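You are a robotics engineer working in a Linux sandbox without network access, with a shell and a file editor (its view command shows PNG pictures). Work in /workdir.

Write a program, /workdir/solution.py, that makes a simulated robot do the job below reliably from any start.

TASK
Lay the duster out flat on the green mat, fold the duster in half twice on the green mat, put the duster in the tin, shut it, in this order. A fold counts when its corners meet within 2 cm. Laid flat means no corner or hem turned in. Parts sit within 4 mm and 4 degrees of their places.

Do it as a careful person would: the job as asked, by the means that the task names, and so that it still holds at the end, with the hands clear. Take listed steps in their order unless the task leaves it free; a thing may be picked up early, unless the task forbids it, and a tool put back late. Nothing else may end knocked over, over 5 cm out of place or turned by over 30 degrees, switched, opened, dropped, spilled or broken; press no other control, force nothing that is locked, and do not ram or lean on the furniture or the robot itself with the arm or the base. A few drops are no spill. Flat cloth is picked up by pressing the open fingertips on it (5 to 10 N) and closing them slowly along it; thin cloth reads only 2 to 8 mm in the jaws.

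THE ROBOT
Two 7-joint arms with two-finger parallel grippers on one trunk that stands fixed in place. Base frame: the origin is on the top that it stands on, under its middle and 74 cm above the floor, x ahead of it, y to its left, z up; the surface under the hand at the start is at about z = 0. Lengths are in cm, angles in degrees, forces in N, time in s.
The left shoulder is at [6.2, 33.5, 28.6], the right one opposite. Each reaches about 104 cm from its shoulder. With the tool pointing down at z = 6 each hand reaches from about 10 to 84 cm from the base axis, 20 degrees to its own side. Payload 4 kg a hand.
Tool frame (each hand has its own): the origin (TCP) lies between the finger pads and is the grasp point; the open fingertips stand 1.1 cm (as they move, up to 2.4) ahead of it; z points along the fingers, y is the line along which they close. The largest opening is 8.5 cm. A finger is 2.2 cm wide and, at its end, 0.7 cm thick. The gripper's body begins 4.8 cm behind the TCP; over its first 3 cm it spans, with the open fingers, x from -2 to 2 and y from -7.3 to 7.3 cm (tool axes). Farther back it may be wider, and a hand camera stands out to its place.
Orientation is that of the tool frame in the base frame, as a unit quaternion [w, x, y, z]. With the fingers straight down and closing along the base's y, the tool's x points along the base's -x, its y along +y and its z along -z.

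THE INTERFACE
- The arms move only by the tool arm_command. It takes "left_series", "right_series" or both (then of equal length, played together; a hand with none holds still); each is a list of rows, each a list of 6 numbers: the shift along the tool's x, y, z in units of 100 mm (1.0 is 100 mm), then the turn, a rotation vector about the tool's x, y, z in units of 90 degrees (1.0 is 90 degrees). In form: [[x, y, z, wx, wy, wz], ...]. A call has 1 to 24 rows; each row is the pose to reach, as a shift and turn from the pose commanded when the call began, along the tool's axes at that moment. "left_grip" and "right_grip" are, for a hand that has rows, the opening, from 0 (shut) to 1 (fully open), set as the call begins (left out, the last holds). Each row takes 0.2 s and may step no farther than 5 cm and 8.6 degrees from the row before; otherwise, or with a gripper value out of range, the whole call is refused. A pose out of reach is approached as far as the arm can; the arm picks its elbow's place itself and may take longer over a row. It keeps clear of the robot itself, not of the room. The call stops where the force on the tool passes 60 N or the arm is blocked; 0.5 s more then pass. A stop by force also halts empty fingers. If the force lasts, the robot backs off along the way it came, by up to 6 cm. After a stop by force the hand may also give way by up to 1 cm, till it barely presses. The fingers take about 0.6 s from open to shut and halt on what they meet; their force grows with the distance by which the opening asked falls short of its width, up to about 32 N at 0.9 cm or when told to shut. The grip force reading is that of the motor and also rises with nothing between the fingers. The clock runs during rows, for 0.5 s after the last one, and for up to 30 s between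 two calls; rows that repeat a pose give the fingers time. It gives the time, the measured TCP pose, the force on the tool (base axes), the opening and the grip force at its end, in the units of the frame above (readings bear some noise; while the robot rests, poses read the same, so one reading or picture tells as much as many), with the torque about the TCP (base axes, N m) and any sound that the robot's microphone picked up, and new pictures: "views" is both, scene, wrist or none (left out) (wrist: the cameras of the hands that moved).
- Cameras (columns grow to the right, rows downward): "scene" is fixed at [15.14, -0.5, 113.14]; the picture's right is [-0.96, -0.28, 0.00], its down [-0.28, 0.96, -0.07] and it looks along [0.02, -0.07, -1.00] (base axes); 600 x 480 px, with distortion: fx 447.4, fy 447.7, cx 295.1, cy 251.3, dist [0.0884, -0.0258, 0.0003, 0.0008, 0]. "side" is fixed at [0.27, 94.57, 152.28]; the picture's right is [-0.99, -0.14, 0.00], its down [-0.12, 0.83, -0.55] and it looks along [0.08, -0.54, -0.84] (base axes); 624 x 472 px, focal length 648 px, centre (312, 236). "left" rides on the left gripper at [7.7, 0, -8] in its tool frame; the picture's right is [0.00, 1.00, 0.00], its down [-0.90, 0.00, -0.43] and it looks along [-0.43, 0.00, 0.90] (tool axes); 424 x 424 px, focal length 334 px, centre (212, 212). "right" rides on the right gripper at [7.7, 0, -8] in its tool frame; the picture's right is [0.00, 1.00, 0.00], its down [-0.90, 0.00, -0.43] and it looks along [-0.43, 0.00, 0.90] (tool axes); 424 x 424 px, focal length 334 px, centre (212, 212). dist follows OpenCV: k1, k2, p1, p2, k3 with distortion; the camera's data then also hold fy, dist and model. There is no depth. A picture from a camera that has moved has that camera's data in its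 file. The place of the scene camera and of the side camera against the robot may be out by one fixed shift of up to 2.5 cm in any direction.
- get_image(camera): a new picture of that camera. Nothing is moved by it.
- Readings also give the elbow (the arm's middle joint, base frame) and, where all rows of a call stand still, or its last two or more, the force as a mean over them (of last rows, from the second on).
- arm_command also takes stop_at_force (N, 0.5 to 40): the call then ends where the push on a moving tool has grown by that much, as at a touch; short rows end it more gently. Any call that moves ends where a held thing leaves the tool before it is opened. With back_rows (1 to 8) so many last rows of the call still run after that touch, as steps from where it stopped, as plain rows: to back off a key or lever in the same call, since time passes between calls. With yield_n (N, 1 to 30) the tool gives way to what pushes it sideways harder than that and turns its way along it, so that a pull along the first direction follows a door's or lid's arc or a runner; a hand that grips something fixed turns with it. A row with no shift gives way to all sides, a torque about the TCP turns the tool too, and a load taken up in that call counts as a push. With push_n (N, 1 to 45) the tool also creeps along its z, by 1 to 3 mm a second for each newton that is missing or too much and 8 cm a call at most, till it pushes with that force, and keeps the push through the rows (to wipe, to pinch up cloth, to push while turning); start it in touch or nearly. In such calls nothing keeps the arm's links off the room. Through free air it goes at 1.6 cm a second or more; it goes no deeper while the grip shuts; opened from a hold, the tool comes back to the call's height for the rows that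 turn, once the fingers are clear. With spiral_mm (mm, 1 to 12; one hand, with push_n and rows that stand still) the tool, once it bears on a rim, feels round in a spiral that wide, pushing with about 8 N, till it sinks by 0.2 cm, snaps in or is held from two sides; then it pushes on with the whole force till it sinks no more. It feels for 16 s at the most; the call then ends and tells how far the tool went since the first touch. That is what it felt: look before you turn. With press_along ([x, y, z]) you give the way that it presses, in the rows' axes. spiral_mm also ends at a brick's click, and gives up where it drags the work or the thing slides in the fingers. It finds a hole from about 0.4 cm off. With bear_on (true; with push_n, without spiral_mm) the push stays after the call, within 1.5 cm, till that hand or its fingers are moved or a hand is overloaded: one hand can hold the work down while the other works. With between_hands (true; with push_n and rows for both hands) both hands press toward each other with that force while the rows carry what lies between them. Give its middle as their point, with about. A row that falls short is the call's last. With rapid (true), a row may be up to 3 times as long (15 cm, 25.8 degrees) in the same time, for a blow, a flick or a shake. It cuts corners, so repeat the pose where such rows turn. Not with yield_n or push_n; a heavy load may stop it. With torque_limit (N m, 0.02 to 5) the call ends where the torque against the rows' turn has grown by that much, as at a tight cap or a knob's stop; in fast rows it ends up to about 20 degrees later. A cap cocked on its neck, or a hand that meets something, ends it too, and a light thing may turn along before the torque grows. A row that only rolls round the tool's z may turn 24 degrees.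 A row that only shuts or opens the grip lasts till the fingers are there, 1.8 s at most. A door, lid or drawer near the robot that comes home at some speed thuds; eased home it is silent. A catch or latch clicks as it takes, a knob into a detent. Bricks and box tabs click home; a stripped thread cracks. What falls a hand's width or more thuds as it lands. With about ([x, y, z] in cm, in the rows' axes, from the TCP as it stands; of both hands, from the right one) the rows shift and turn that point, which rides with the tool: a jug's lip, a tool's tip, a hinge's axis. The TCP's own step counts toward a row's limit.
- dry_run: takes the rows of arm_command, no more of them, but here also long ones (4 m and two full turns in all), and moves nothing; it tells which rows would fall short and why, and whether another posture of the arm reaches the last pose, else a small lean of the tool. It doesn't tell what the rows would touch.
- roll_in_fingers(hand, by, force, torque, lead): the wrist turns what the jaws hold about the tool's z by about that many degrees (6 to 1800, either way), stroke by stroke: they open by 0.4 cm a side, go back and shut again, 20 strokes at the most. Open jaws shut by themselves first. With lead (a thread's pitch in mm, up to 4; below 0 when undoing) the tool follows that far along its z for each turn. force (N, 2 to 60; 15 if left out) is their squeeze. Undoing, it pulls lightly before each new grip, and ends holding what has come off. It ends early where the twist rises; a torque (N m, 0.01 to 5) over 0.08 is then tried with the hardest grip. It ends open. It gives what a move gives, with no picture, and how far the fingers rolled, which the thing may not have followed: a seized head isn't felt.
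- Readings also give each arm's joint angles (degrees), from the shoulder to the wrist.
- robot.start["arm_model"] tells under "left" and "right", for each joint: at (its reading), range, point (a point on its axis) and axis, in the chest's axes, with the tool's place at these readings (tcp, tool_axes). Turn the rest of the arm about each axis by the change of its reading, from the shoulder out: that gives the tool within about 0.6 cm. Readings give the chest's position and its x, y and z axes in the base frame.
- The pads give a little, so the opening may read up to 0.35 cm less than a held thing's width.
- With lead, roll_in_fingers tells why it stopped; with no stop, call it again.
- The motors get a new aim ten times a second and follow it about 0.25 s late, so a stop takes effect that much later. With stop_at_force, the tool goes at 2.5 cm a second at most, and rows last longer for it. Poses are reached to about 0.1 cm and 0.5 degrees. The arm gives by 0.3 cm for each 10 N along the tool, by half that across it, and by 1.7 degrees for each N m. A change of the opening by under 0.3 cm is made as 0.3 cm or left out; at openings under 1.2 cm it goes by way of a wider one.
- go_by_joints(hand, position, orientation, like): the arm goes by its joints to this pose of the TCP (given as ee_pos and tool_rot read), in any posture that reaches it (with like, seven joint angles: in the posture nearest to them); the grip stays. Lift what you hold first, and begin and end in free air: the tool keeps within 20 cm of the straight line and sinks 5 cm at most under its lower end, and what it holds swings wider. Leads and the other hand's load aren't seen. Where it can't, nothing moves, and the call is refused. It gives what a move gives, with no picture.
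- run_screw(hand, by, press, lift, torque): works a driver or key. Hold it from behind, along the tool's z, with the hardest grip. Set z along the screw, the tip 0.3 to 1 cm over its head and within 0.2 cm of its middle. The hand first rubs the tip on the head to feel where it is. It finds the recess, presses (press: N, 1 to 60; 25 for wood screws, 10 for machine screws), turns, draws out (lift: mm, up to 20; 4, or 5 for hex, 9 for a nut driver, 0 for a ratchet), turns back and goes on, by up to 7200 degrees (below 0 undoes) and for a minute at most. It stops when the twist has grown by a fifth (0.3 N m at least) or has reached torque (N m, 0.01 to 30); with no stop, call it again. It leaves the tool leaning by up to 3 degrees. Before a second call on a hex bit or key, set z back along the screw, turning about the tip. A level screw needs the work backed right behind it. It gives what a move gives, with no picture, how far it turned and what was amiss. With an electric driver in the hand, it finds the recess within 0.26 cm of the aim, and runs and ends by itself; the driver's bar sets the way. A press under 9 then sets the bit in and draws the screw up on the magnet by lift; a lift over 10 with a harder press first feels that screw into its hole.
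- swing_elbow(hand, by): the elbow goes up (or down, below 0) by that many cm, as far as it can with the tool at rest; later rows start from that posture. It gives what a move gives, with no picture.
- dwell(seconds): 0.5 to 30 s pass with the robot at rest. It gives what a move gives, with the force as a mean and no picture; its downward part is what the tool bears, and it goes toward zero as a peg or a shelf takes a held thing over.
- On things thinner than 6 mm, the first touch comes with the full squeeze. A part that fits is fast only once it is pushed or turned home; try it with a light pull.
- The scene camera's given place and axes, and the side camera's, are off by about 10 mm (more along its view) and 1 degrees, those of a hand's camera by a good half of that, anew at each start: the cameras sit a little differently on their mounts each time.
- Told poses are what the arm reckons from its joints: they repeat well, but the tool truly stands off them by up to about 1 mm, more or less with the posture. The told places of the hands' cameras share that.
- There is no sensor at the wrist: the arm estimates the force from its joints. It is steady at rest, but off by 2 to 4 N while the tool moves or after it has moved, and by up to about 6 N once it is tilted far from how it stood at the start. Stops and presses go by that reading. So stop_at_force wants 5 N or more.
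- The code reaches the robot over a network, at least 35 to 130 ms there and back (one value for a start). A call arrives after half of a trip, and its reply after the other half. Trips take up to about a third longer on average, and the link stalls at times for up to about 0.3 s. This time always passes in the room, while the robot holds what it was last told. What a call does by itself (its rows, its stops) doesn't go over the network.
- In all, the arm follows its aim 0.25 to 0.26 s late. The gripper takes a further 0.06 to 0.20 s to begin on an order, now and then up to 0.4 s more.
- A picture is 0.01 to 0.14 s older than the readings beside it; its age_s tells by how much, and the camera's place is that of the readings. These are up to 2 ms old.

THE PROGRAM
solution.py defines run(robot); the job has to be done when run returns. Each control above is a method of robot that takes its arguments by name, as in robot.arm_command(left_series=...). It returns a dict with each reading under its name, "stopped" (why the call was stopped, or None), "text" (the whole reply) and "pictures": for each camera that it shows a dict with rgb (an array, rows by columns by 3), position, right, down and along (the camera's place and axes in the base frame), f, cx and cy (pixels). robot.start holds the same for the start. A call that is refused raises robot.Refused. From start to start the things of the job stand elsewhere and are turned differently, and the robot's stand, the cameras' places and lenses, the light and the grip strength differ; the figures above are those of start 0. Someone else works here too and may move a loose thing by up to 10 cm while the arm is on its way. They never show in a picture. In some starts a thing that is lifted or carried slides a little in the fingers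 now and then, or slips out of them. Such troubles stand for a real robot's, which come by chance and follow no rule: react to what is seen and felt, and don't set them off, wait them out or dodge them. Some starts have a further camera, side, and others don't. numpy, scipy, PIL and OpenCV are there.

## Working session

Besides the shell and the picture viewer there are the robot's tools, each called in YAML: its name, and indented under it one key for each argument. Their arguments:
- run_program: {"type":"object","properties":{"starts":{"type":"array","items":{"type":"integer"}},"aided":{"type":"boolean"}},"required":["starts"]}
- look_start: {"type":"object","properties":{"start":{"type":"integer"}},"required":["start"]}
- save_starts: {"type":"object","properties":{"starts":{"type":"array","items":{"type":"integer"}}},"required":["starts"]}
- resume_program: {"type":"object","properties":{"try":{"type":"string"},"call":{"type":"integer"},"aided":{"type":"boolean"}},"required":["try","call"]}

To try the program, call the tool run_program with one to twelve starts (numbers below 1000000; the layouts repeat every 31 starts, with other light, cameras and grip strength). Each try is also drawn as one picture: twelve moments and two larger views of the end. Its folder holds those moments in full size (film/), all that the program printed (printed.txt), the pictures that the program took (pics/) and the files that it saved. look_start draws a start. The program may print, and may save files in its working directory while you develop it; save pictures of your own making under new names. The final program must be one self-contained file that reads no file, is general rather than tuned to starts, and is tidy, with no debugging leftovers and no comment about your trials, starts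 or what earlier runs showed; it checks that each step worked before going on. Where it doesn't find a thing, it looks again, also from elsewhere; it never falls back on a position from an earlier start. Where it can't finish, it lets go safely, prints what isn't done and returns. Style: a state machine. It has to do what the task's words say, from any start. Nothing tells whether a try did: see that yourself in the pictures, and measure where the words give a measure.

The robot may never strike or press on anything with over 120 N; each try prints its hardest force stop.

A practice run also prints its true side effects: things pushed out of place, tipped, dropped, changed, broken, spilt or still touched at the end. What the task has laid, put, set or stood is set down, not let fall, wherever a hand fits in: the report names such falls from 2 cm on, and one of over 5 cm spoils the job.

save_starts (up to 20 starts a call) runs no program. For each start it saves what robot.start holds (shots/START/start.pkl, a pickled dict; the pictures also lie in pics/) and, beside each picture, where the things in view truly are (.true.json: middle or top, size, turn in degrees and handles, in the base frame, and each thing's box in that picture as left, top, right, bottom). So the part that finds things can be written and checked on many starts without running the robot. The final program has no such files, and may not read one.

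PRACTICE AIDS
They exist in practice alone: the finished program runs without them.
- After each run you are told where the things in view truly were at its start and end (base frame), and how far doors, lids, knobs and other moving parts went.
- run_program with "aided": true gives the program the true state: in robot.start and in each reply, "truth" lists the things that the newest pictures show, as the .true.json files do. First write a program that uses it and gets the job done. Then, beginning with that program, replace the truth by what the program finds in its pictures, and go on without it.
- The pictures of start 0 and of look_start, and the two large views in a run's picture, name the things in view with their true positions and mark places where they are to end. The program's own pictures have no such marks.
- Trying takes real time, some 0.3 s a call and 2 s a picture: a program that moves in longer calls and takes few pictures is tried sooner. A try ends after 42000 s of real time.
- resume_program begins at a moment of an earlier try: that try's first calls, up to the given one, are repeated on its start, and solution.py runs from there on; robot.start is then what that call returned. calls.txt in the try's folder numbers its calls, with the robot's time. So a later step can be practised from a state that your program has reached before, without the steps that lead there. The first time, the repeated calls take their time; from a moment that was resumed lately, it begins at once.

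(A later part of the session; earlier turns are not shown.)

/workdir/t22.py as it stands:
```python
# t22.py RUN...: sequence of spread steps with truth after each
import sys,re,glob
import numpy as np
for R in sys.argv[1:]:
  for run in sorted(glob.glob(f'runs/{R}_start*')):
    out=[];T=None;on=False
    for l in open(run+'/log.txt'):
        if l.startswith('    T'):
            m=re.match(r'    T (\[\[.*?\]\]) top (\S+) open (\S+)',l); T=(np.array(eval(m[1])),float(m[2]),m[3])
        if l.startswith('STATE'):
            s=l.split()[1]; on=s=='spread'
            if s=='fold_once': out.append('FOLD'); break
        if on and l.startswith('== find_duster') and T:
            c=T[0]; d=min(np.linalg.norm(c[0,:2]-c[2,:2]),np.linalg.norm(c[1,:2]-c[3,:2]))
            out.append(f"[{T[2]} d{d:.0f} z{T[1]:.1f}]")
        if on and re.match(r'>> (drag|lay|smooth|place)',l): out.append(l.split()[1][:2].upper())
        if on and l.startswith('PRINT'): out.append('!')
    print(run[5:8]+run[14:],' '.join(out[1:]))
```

```bash
cd /workdir; python3 t22.py 047 | cut -c1-330; python3 t19.py 047; for d in runs/047*; do echo -n "${d:14}: "; grep -E "^STATE|start_over|PRINT" $d/log.txt | awk '{printf "%s ", ($1=="STATE"? $2"@"int($7):($1=="PRINT"?"!":"RESTART"))}' | sed 's/spread@/s/g; s/make_room@/m/g; s/find_things@0//'; echo; done
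```

```text
047314 DR [0.75 d22 z3.0] LA [0.98 d39 z1.7] [0.97 d38 z1.9] [0.99 d38 z1.6] PL [0.98 d38 z1.6] PL [0.97 d38 z1.7] FOLD
047319 DR [0.69 d20 z4.3] LA [0.98 d39 z1.7] PL [0.96 d36 z2.1] FOLD
047321 DR [0.52 d17 z4.1] LA [0.96 d38 z1.8] PL [0.96 d38 z1.7] FOLD
047323 DR [0.64 d22 z4.0] LA [0.99 d39 z1.5] PL [0.99 d38 z1.5] FOLD
047326 DR [0.57 d22 z4.7] LA [0.69 d27 z2.8] LA [0.96 d38 z1.7] PL [0.99 d38 z1.5] FOLD
047333 DR [0.56 d12 z4.2] LA [0.64 d26 z2.6] LA [0.88 d34 z2.1] SM [0.91 d36 z2.8] SM [0.93 d36 z2.1] SM [0.92 d34 z2.9] SM [0.74 d28 z4.2] LA [0.84 d30 z3.9] SM [0.85 d30 z3.8] SM [0.85 d33 z4.1] SM [0.86 d34 z4.0] SM [0.89 d35 z4.2] SM !
047334 DR [0.72 d25 z3.3] LA [1.0 d38 z2.0] PL [0.99 d38 z1.6] FOLD
047335 DR [0.79 d23 z2.7] LA [0.89 d36 z1.8] SM [0.86 d36 z2.6] SM [0.93 d37 z1.7] SM [0.96 d38 z1.6] PL [0.98 d38 z1.7] PL [0.96 d38 z1.7] FOLD
047337 DR [0.64 d22 z4.1] LA [0.93 d35 z2.4] SM [0.98 d38 z1.8] PL [0.95 d34 z2.2] SM [0.97 d36 z1.7] FOLD
047338 DR [0.65 d21 z3.5] LA [0.98 d38 z1.6] [0.96 d37 z1.8] [0.98 d38 z1.6] PL [0.98 d38 z1.6] FOLD
047339 DR [0.76 d23 z3.3] LA [0.98 d38 z1.5] PL [0.98 d38 z1.5] FOLD
047340 DR [0.73 d24 z3.6] LA [0.99 d39 z1.6] PL [0.99 d39 z1.6] FOLD
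314 9.0/4.8 S0   f1 [ 0.2  0.0][ 0.2  0.0] | fol 1.2 [-0.4 -0.9][ 0.0  0.2][ 0.1 -0.1] z0.4 | tin 2.0 [-0.2 -1.4][ 0.7  0.4][ 0.0  0.0] at[-7.2  6.8]
319 9.0/4.8      f1 [ 0.2 -0.2][ 0.1  0.2] | fol 1.3 [-0.8 -0.7][-1.1  0.2][-0.2  0.0] z0.7
321 9.0/4.8      f1 [ 0.1  0.2][ 0.1 -0.3] | fol 2.4 [-1.9 -1.4][-1.0  0.3][-0.8 -0.6] z0.3
323 9.0/4.8      f1 [ 0.1 -0.1][ 0.0 -0.2] | fol 2.2 [-1.8 -1.2][-1.0 -0.5][ 0.0 -0.2] z0.3
326 9.0/4.8      f1 [ 0.3  0.0][ 0.3 -0.1] | fol 2.8 [-1.0 -0.8][ 1.6  0.1][ 0.1 -0.1] z0.7
333              
334 9.0/4.8      f1 [-0.1 -0.5][-0.1 -0.7] | fol 1.5 [-1.0 -0.4][-0.7  0.9][-0.1 -0.5] z0.2
335 9.0/4.8      f1 [-0.1  0.2][ 0.1 -0.1] | fol 2.3 [-1.8 -1.3][-1.5 -0.7][ 0.1 -0.1] z0.5
337 9.0/4.8      f1 [-0.5 -2.7][-0.1 -0.4] | fol 5.1 [ 1.6 -4.6][-0.9 -1.8][-0.1 -0.4] z1.4
338 9.0/4.8      f1 [ 0.2 -0.6][ 0.1 -0.2] | fol 2.0 [-1.0 -1.1][ 0.4 -0.1][ 0.0 -0.1] z1.4
339 9.0/4.8 S0   f1 [ 0.3 -0.3][-0.1 -0.3] | fol 1.3 [ 0.0 -0.6][ 0.1  0.5][ 0.0 -0.4] z1.2 | tin 4.8 [-2.2 -3.6][ 0.0  0.7][ 0.0  0.1] at[-6.7  6.1]
340 9.0/4.8      f1 [ 0.0  0.0][ 0.0 -0.2] | fol 1.1 [-0.8  0.0][-0.8  0.0][ 0.0 -0.2] z0.7
314:  m57 m74 s77 s123 s195 s240 s259 s289 fold_once@293 fold_twice@345 check_folds@426 put_back@429 put_back@452 put_back@471 stow@474 check_tin@523 shut@529 check_lid@548 
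319:  m59 m79 s82 s144 s226 s260 fold_once@264 fold_twice@315 check_folds@401 RESTART m404 s414 ! s473 ! 
321:  m70 m90 s92 s134 s204 s243 fold_once@256 fold_twice@311 check_folds@393 RESTART m396 s403 s469 s543 s577 fold_once@580 ! 
323:  m57 m75 s78 s139 s223 s254 fold_once@257 fold_twice@312 check_folds@396 RESTART m399 s411 s479 ! 
326:  m61 m80 s83 s130 s210 s284 s311 fold_once@315 fold_twice@368 check_folds@449 RESTART m467 s473 ! 
333:  m60 m77 s80 s130 s204 s275 s299 s326 s346 s379 s455 s481 s498 s516 s533 ! 
334:  m55 m73 s76 s120 s200 s237 fold_once@241 fold_twice@291 check_folds@378 RESTART m393 s399 s474 ! 
335:  m56 m81 s86 s132 s208 s239 s254 s271 s289 s319 fold_once@323 fold_twice@376 check_folds@460 RESTART m464 s470 s556 ! 
337:  m58 m78 m92 m111 s115 s173 s255 s279 s303 s325 fold_once@330 fold_twice@383 check_folds@464 RESTART m481 m502 m520 s522 s602 ! 
338:  m58 m78 s82 s127 s212 s252 s271 fold_once@275 fold_twice@326 check_folds@412 RESTART m416 s420 ! s505 ! 
339:  m59 m77 s80 s127 s207 s242 fold_once@246 fold_twice@296 check_folds@381 put_back@398 put_back@418 stow@421 check_tin@469 shut@471 check_lid@497 
340:  m58 m73 s78 s126 s208 s244 fold_once@257 fold_twice@312 check_folds@401 RESTART m404 s411 s484 s559 ! 
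```

```bash
cd /workdir; diff dev_045/hands.py dev/hands.py | cut -c1-170; diff dev_045/fold.py dev/fold.py; diff dev_045/arms.py dev/arms.py; cat dev_045/s10.py | head -40;  A=24,22,11 python3 t40.py check_folds 400 4 047_start314 047_start319 047_start321 047_start323 047_start326 047_start334 047_start335 047_start337 047_start338 047_start339 047_start340
```

```text
14c14
< AT_PACKET = Pinch(1.7, 5.7, 10.0, 90, 0.0, 0.6)
---
> AT_PACKET = Pinch(1.7, 5.2, 10.0, 90, 0.0, 0.62)
20,21c20,21
< SCOOP_ENTRY = 4.8
< COMB_SLOTS, COMB_WAY = (0.7, 0.5, 0.38), 3.0
---
> # How far from the crease it goes in, where it closes to a slot that combs the layers out, and where it grips them.
> SCOOP_ENTRY, COMB_START, COMB_END, COMB_SLOT = 4.8, 6.8, 10.0, 0.42
107,108c107
<             rim = seen.farthest(inward + 180).place if inside is None else seen.rim_toward(inside, inward + 180)
<             spot = rim + pinch.depth * unit(inward)
---
>             spot = seen.rim_toward(inside, inward + 180) + pinch.depth * unit(inward)
112c111
<         p = upon(outline)
---
>         p, least = upon(outline), 0.7 * pinch.layers - 0.13
118c117
<             if self.arms.pinch(hand, p, pinch.opening, pinch.push, inward) and self.arms.width(hand) > 0.7 * pinch.layers - 0.13:
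---
>             if self.arms.pinch(hand, p, pinch.opening, pinch.push, inward) and self.arms.width(hand) > least:
129,130c128,129
<     def scoop(self, outline, shape, aside):
<         """Takes all layers at a shape's near edge by their faces, so far aside of its crease; gives the edge's place.
---
>     def scoop(self, outline, shape):
>         """Takes all layers at a shape's near edge by their faces; gives the place on that edge where it holds them.
134c133
<         def reaching(aside, depth, z=1.3, opening=SCOOP_OPENING, tilt=SCOOP_TILT, roll=0):
---
>         def reaching(aside, depth=SCOOP_DEPTH, z=1.3, opening=SCOOP_OPENING, tilt=SCOOP_TILT, roll=0):
141c140
<         def close(*widths):
---
>         def close(aside, *widths):
143c142
<                 arms.play({"right": np.tile(reaching(aside, SCOOP_DEPTH, opening=max(width, 0.3)), (3, 1))}, grip={"right": width})
---
>                 arms.play({"right": np.tile(reaching(aside, opening=max(width, 0.3)), (3, 1))}, grip={"right": width})
146,148c145,147
<         edge = outline.rim_toward(shape.at(0, aside - FOLDED / 2), shape.yaw + 180)
<         corner, entry = edge - aside * side, [(-13, 9, -12), (-4, 2.5, -38), (-1.5, 1.3, SCOOP_TILT), (SCOOP_DEPTH, 1.3, SCOOP_TILT)]
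<         entry = [reaching(SCOOP_ENTRY, depth, z, tilt=tilt, roll=SCOOP_ROLL) for depth, z, tilt in entry]
---
>         corner = outline.rim_toward(shape.at(0, COMB_END - FOLDED / 2), shape.yaw + 180) - COMB_END * side
>         entry = [reaching(SCOOP_ENTRY, depth, z, tilt=tilt, roll=SCOOP_ROLL)
>                  for depth, z, tilt in ((-13, 9, -12), (-4, 2.5, -38), (-1.5, 1.3, SCOOP_TILT), (SCOOP_DEPTH, 1.3, SCOOP_TILT))]
151c150
<         yaw = arms.where("left")[3]
---
>         yaw, aside = arms.where("left")[3], COMB_END
155c154
<         slide = [reaching((aside + SCOOP_ENTRY) / 2, SCOOP_DEPTH, roll=SCOOP_ROLL / 2), reaching(aside, SCOOP_DEPTH)]
---
>         slide = [reaching((SCOOP_ENTRY + COMB_START) / 2, roll=0.6 * SCOOP_ROLL), reaching(COMB_START, roll=7)]
158,163c157,160
<             close(4.5, 2.5, 1.2)
<             for slot in COMB_SLOTS:
<                 close(slot)
<                 arms.move({"right": reaching(aside + COMB_WAY, SCOOP_DEPTH, opening=slot)}, step=0.6, stop_at_force=8)
<                 arms.play({"right": np.tile(arms.where("right"), (2, 1))}, grip={"right": 1.3})
<                 arms.move({"right": reaching(aside, SCOOP_DEPTH, opening=1.3)}, step=1.2)
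---
>             close(COMB_START, 4.5, 2.5, 1.2, COMB_SLOT)
>             arms.move({"right": reaching(aside, opening=COMB_SLOT)}, step=0.6, stop_at_force=8)
>             aside += (arms.where("right") - reaching(aside, opening=COMB_SLOT))[:2] @ side
>             close(aside, 0)
166,167d162
<         if under:
<             close(0)
171,172c166,168
<                 close(2.5)
<                 arms.move({"right": [reaching(aside, depth, z, 2.5, tilt) for depth, z, tilt in ((-1, 1.5, -42), (-3, 5, -30), (-3, 11, 0))]}, step=1.2)
---
>                 close(aside, 2.5)
>                 away = [reaching(aside, depth, z, 2.5, tilt) for depth, z, tilt in ((-1, 1.5, -42), (-3, 5, -30), (-3, 11, 0))]
>                 arms.move({"right": away}, step=1.2)
174c170
<         return edge
---
>         return corner + aside * side
13,14c13,14
< # How far from the crease that hand holds the end, and how far short of the other end it lets go.
< FLIP_ASIDE, FLIP_SHORT = 9.0, 4.8
---
> # How far short of the other end it lets go.
> FLIP_SHORT = 4.8
44c44
<     near = hands.scoop(outline, strip, FLIP_ASIDE)
---
>     near = hands.scoop(outline, strip)
8a9,10
> # How far a finger that pins cloth is driven inward beforehand, so that it stays put while the jaws close.
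> PIN_LEAD = 0.25
148a151
>             close(opening, push, PIN_LEAD * across)

STARTS=[int(s) for s in '155 157 158 160 161 162 163 165 167 169 173 181'.split()]
def idx(): return STARTS.index(startno()) if startno() in STARTS else startno()%12
LIMIT.update(t=900,real=3900)
watch(None,'straighten_strip',True); watch(Spreader,'rub_out',True)
_p2=Arms.play
def play2(self,rows,*a,**k):
    if LIMIT.get('look')==2 and VIEWS and not a and 'views' not in k and list(rows)==['right'] and rows['right'][-1][2]<8 and 'push_n' not in k: k['views']='wrist'
    return _p2(self,rows,*a,**k)
Arms.play=play2
PV=[Pinch(1.0,4.0,12.,90,0.,.6),Pinch(1.5,5.0,12.,90,0.,.6)]
DIAG_PATH=((24,26,0),(23.5,20,0),(16,17.5,0),(10,14.5,0),(5.5,10.6,-3),(2.2,6.4,-8),(.3,3.2,-14),(0,1.6,-16))
def corner_up(hands,outline,packet,pinch):
    arms,hand=hands.arms,'right'; hands.scene.park('left'); out=packet.yaw+45
    hands.take_layers(hand,None,out+180,pinch,outline); note('>> P held',pinch.opening,arms.width(hand))
    p=arms.where(hand); grip=nearest(90,p[3]-out,180)
    hands.carry({hand:[pose(p[:2]-back*unit(out),z,p[3])+[0,0,0,0,*(share*p[4:])] for back,z,share in((1,5,.7),(3,11,.3),(7,17,0),(9,24,0))]})
    return out,grip,min(10.7-pinch.depth-pinch.opening/2,6.5)
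def put(hands,way):
    arms,hand=hands.arms,'right'
    arms.move({hand:[arms.where(hand)+pose(1.0*unit(way),.3,0)]*3},grip={hand:arms.width(hand)+2.4}); hands.lift(hand)
def trial(self):
    hands,arms,scene,hand=self.hands,self.arms,self.scene,'right'
    note('>> P begin'); outline=scene.find_duster(); packet=outline.fit((FOLDED,FOLDED)).facing(scene.mat.yaw-90)
    if _tm.time()-self.robot.t0>2900: return 'put_back'
    way,grip,last=corner_up(hands,outline,packet,PV[idx()%2])
    way=nearest(-45,way); c=np.array([22.,17.]); end=c+last*unit(way)
    route=[pose(end-b*unit(way),z,way+grip,l,way) for b,z,l in DIAG_PATH[2:]]
    hands.carry({hand:[route[0]+pose(-1.5*unit(way),4,0)]+route},step=1.4,stop_at_force=12); put(hands,way); scene.duster=c
    if os.environ.get('V'): self.robot._r.poly=Rect(c,0,14.2).corners()
    return 'put_back'
def stow(self):
    def route(way):
        end=tin.centre+last*unit(way)
        return [pose(end-before*unit(way),z,way+grip,lean,way) for before,z,lean in DIAG_PATH]
    hands,arms,scene,hand=self.hands,self.arms,self.scene,'right'; tin=scene.tin
    note('>> P begin'); outline=scene.find_duster(); packet=outline.fit((FOLDED,FOLDED)).facing(scene.mat.yaw-90)
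    out,grip,last=corner_up(hands,outline,packet,PV[(idx()+idx()//2)%2])
    scene.mind(scene.lid); scene.duster=tin.centre
    way=min(nearest(tin.yaw+np.arange(45,360,90),out),key=lambda way:((way-out)/120)**2+max(3-room_for(hand,route(way),arms.boxes).min(),0))
```

View /workdir/m.png

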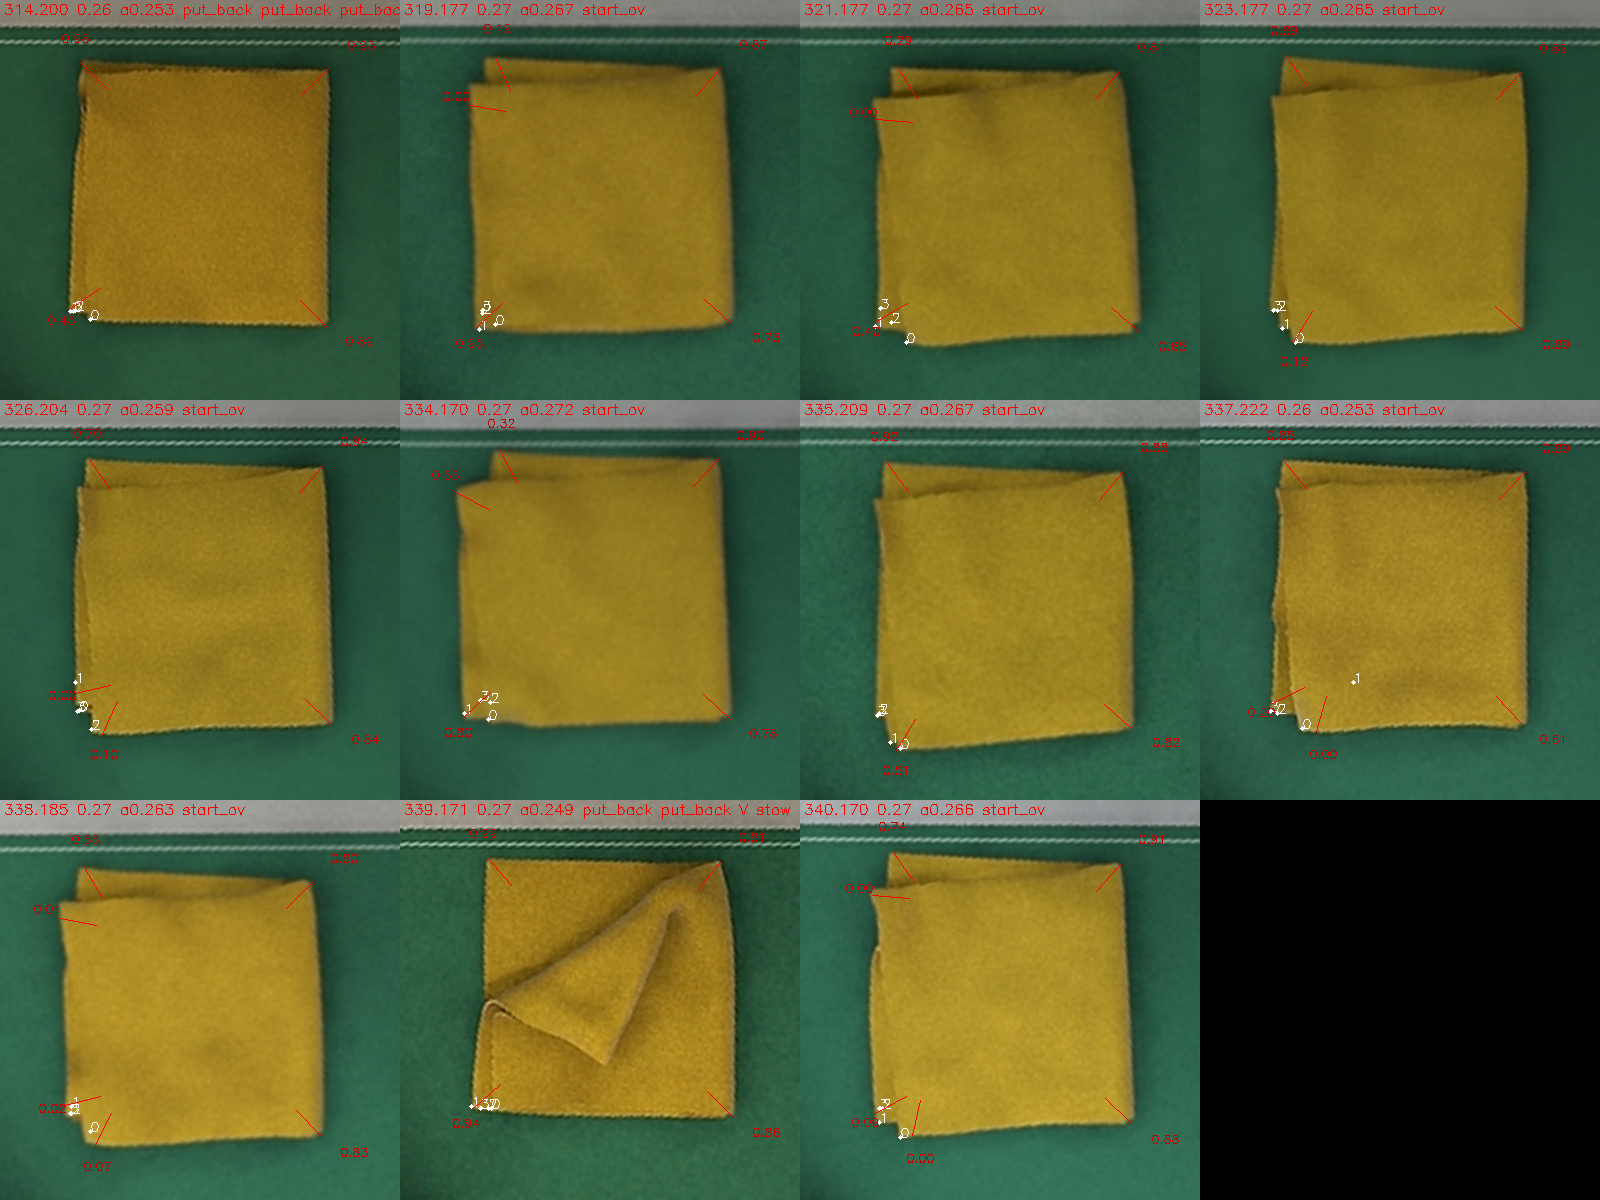

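```bash
cd /workdir; ls; wc -l dev/*.py | tail -60; diff dev_045/hands.py dev/hands.py; diff dev_045/fold.py dev/fold.py
```

```text
__pycache__
c.py
cal1.pkl
cal31.pkl
cal35.pkl
cal4.pkl
cal8.pkl
common.py
dev
dev_016
dev_025
dev_028
dev_029
dev_030
dev_031
dev_037
dev_038
dev_039
dev_040
dev_041
dev_043
dev_044
dev_045
dev_046
dev_047
drift.py
e.py
e1.py
e2.py
e3.py
f19.txt
f3.txt
ff.sh
final.py
fl.py
k1.py
k2.py
k3.py
k4.py
k5.py
ld.py
lg.py
m.png
m0.png
m1.png
m2.png
mk.sh
mon.py
o.py
off.py
pics
pk.py
runs
shots
show.py
show2.py
sl.py
solution.py
st.py
start0
sub.py
sw.py
t1.py
t10.py
t11.py
t12.py
t13.py
t14.py
t15.py
t16.py
t17.py
t18.py
t19.py
t2.py
t20.py
t21.py
t22.py
t23.py
t24.py
t25.py
t26.py
t27.py
t28.py
t29.py
t3.py
t30.py
t31.py
t32.py
t33.py
t34.py
t35.py
t36.py
t37.py
t38.py
t39.py
t4.py
t40.py
t41.py
t42.py
t43.py
t5.py
t6.py
t7.py
t8.py
t9.py
tr.py
v.py
w.py
z.py
   222 dev/arms.py
   127 dev/cloth.py
   241 dev/core.py
    51 dev/eyes.py
    91 dev/fake.py
   169 dev/flat.py
    50 dev/fold.py
    60 dev/fold2.py
    40 dev/fold3.py
    47 dev/fold4.py
     1 dev/full.py
   238 dev/hands.py
    62 dev/lay1.py
    12 dev/lid1.py
    21 dev/lid2.py
   187 dev/main.py
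    70 dev/s10.py
    55 dev/s11.py
    29 dev/s12.py
    50 dev/sc1.py
    86 dev/sc2.py
   126 dev/scene.py
   206 dev/sight.py
    28 dev/spy.py
    33 dev/st4.py
    43 dev/st5.py
    24 dev/st6.py
    43 dev/st7.py
    50 dev/st8.py
    37 dev/st9.py
   154 dev/tin.py
   134 dev/tri.py
   100 dev/two.py
    68 dev/x3.py
  2955 total
14c14
< AT_PACKET = Pinch(1.7, 5.7, 10.0, 90, 0.0, 0.6)
---
> AT_PACKET = Pinch(1.7, 5.2, 10.0, 90, 0.0, 0.62)
20,21c20,21
< SCOOP_ENTRY = 4.8
< COMB_SLOTS, COMB_WAY = (0.7, 0.5, 0.38), 3.0
---
> # How far from the crease it goes in, where it closes to a slot that combs the layers out, and where it grips them.
> SCOOP_ENTRY, COMB_START, COMB_END, COMB_SLOT = 4.8, 6.8, 10.0, 0.42
107,108c107
<             rim = seen.farthest(inward + 180).place if inside is None else seen.rim_toward(inside, inward + 180)
<             spot = rim + pinch.depth * unit(inward)
---
>             spot = seen.rim_toward(inside, inward + 180) + pinch.depth * unit(inward)
112c111
<         p = upon(outline)
---
>         p, least = upon(outline), 0.7 * pinch.layers - 0.13
118c117
<             if self.arms.pinch(hand, p, pinch.opening, pinch.push, inward) and self.arms.width(hand) > 0.7 * pinch.layers - 0.13:
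---
>             if self.arms.pinch(hand, p, pinch.opening, pinch.push, inward) and self.arms.width(hand) > least:
129,130c128,129
<     def scoop(self, outline, shape, aside):
<         """Takes all layers at a shape's near edge by their faces, so far aside of its crease; gives the edge's place.
---
>     def scoop(self, outline, shape):
>         """Takes all layers at a shape's near edge by their faces; gives the place on that edge where it holds them.
134c133
<         def reaching(aside, depth, z=1.3, opening=SCOOP_OPENING, tilt=SCOOP_TILT, roll=0):
---
>         def reaching(aside, depth=SCOOP_DEPTH, z=1.3, opening=SCOOP_OPENING, tilt=SCOOP_TILT, roll=0):
141c140
<         def close(*widths):
---
>         def close(aside, *widths):
143c142
<                 arms.play({"right": np.tile(reaching(aside, SCOOP_DEPTH, opening=max(width, 0.3)), (3, 1))}, grip={"right": width})
---
>                 arms.play({"right": np.tile(reaching(aside, opening=max(width, 0.3)), (3, 1))}, grip={"right": width})
146,148c145,147
<         edge = outline.rim_toward(shape.at(0, aside - FOLDED / 2), shape.yaw + 180)
<         corner, entry = edge - aside * side, [(-13, 9, -12), (-4, 2.5, -38), (-1.5, 1.3, SCOOP_TILT), (SCOOP_DEPTH, 1.3, SCOOP_TILT)]
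<         entry = [reaching(SCOOP_ENTRY, depth, z, tilt=tilt, roll=SCOOP_ROLL) for depth, z, tilt in entry]
---
>         corner = outline.rim_toward(shape.at(0, COMB_END - FOLDED / 2), shape.yaw + 180) - COMB_END * side
>         entry = [reaching(SCOOP_ENTRY, depth, z, tilt=tilt, roll=SCOOP_ROLL)
>                  for depth, z, tilt in ((-13, 9, -12), (-4, 2.5, -38), (-1.5, 1.3, SCOOP_TILT), (SCOOP_DEPTH, 1.3, SCOOP_TILT))]
151c150
<         yaw = arms.where("left")[3]
---
>         yaw, aside = arms.where("left")[3], COMB_END
155c154
<         slide = [reaching((aside + SCOOP_ENTRY) / 2, SCOOP_DEPTH, roll=SCOOP_ROLL / 2), reaching(aside, SCOOP_DEPTH)]
---
>         slide = [reaching((SCOOP_ENTRY + COMB_START) / 2, roll=0.6 * SCOOP_ROLL), reaching(COMB_START, roll=7)]
158,163c157,160
<             close(4.5, 2.5, 1.2)
<             for slot in COMB_SLOTS:
<                 close(slot)
<                 arms.move({"right": reaching(aside + COMB_WAY, SCOOP_DEPTH, opening=slot)}, step=0.6, stop_at_force=8)
<                 arms.play({"right": np.tile(arms.where("right"), (2, 1))}, grip={"right": 1.3})
<                 arms.move({"right": reaching(aside, SCOOP_DEPTH, opening=1.3)}, step=1.2)
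---
>             close(COMB_START, 4.5, 2.5, 1.2, COMB_SLOT)
>             arms.move({"right": reaching(aside, opening=COMB_SLOT)}, step=0.6, stop_at_force=8)
>             aside += (arms.where("right") - reaching(aside, opening=COMB_SLOT))[:2] @ side
>             close(aside, 0)
166,167d162
<         if under:
<             close(0)
171,172c166,168
<                 close(2.5)
<                 arms.move({"right": [reaching(aside, depth, z, 2.5, tilt) for depth, z, tilt in ((-1, 1.5, -42), (-3, 5, -30), (-3, 11, 0))]}, step=1.2)
---
>                 close(aside, 2.5)
>                 away = [reaching(aside, depth, z, 2.5, tilt) for depth, z, tilt in ((-1, 1.5, -42), (-3, 5, -30), (-3, 11, 0))]
>                 arms.move({"right": away}, step=1.2)
174c170
<         return edge
---
>         return corner + aside * side
13,14c13,14
< # How far from the crease that hand holds the end, and how far short of the other end it lets go.
< FLIP_ASIDE, FLIP_SHORT = 9.0, 4.8
---
> # How far short of the other end it lets go.
> FLIP_SHORT = 4.8
44c44
<     near = hands.scoop(outline, strip, FLIP_ASIDE)
---
>     near = hands.scoop(outline, strip)
```

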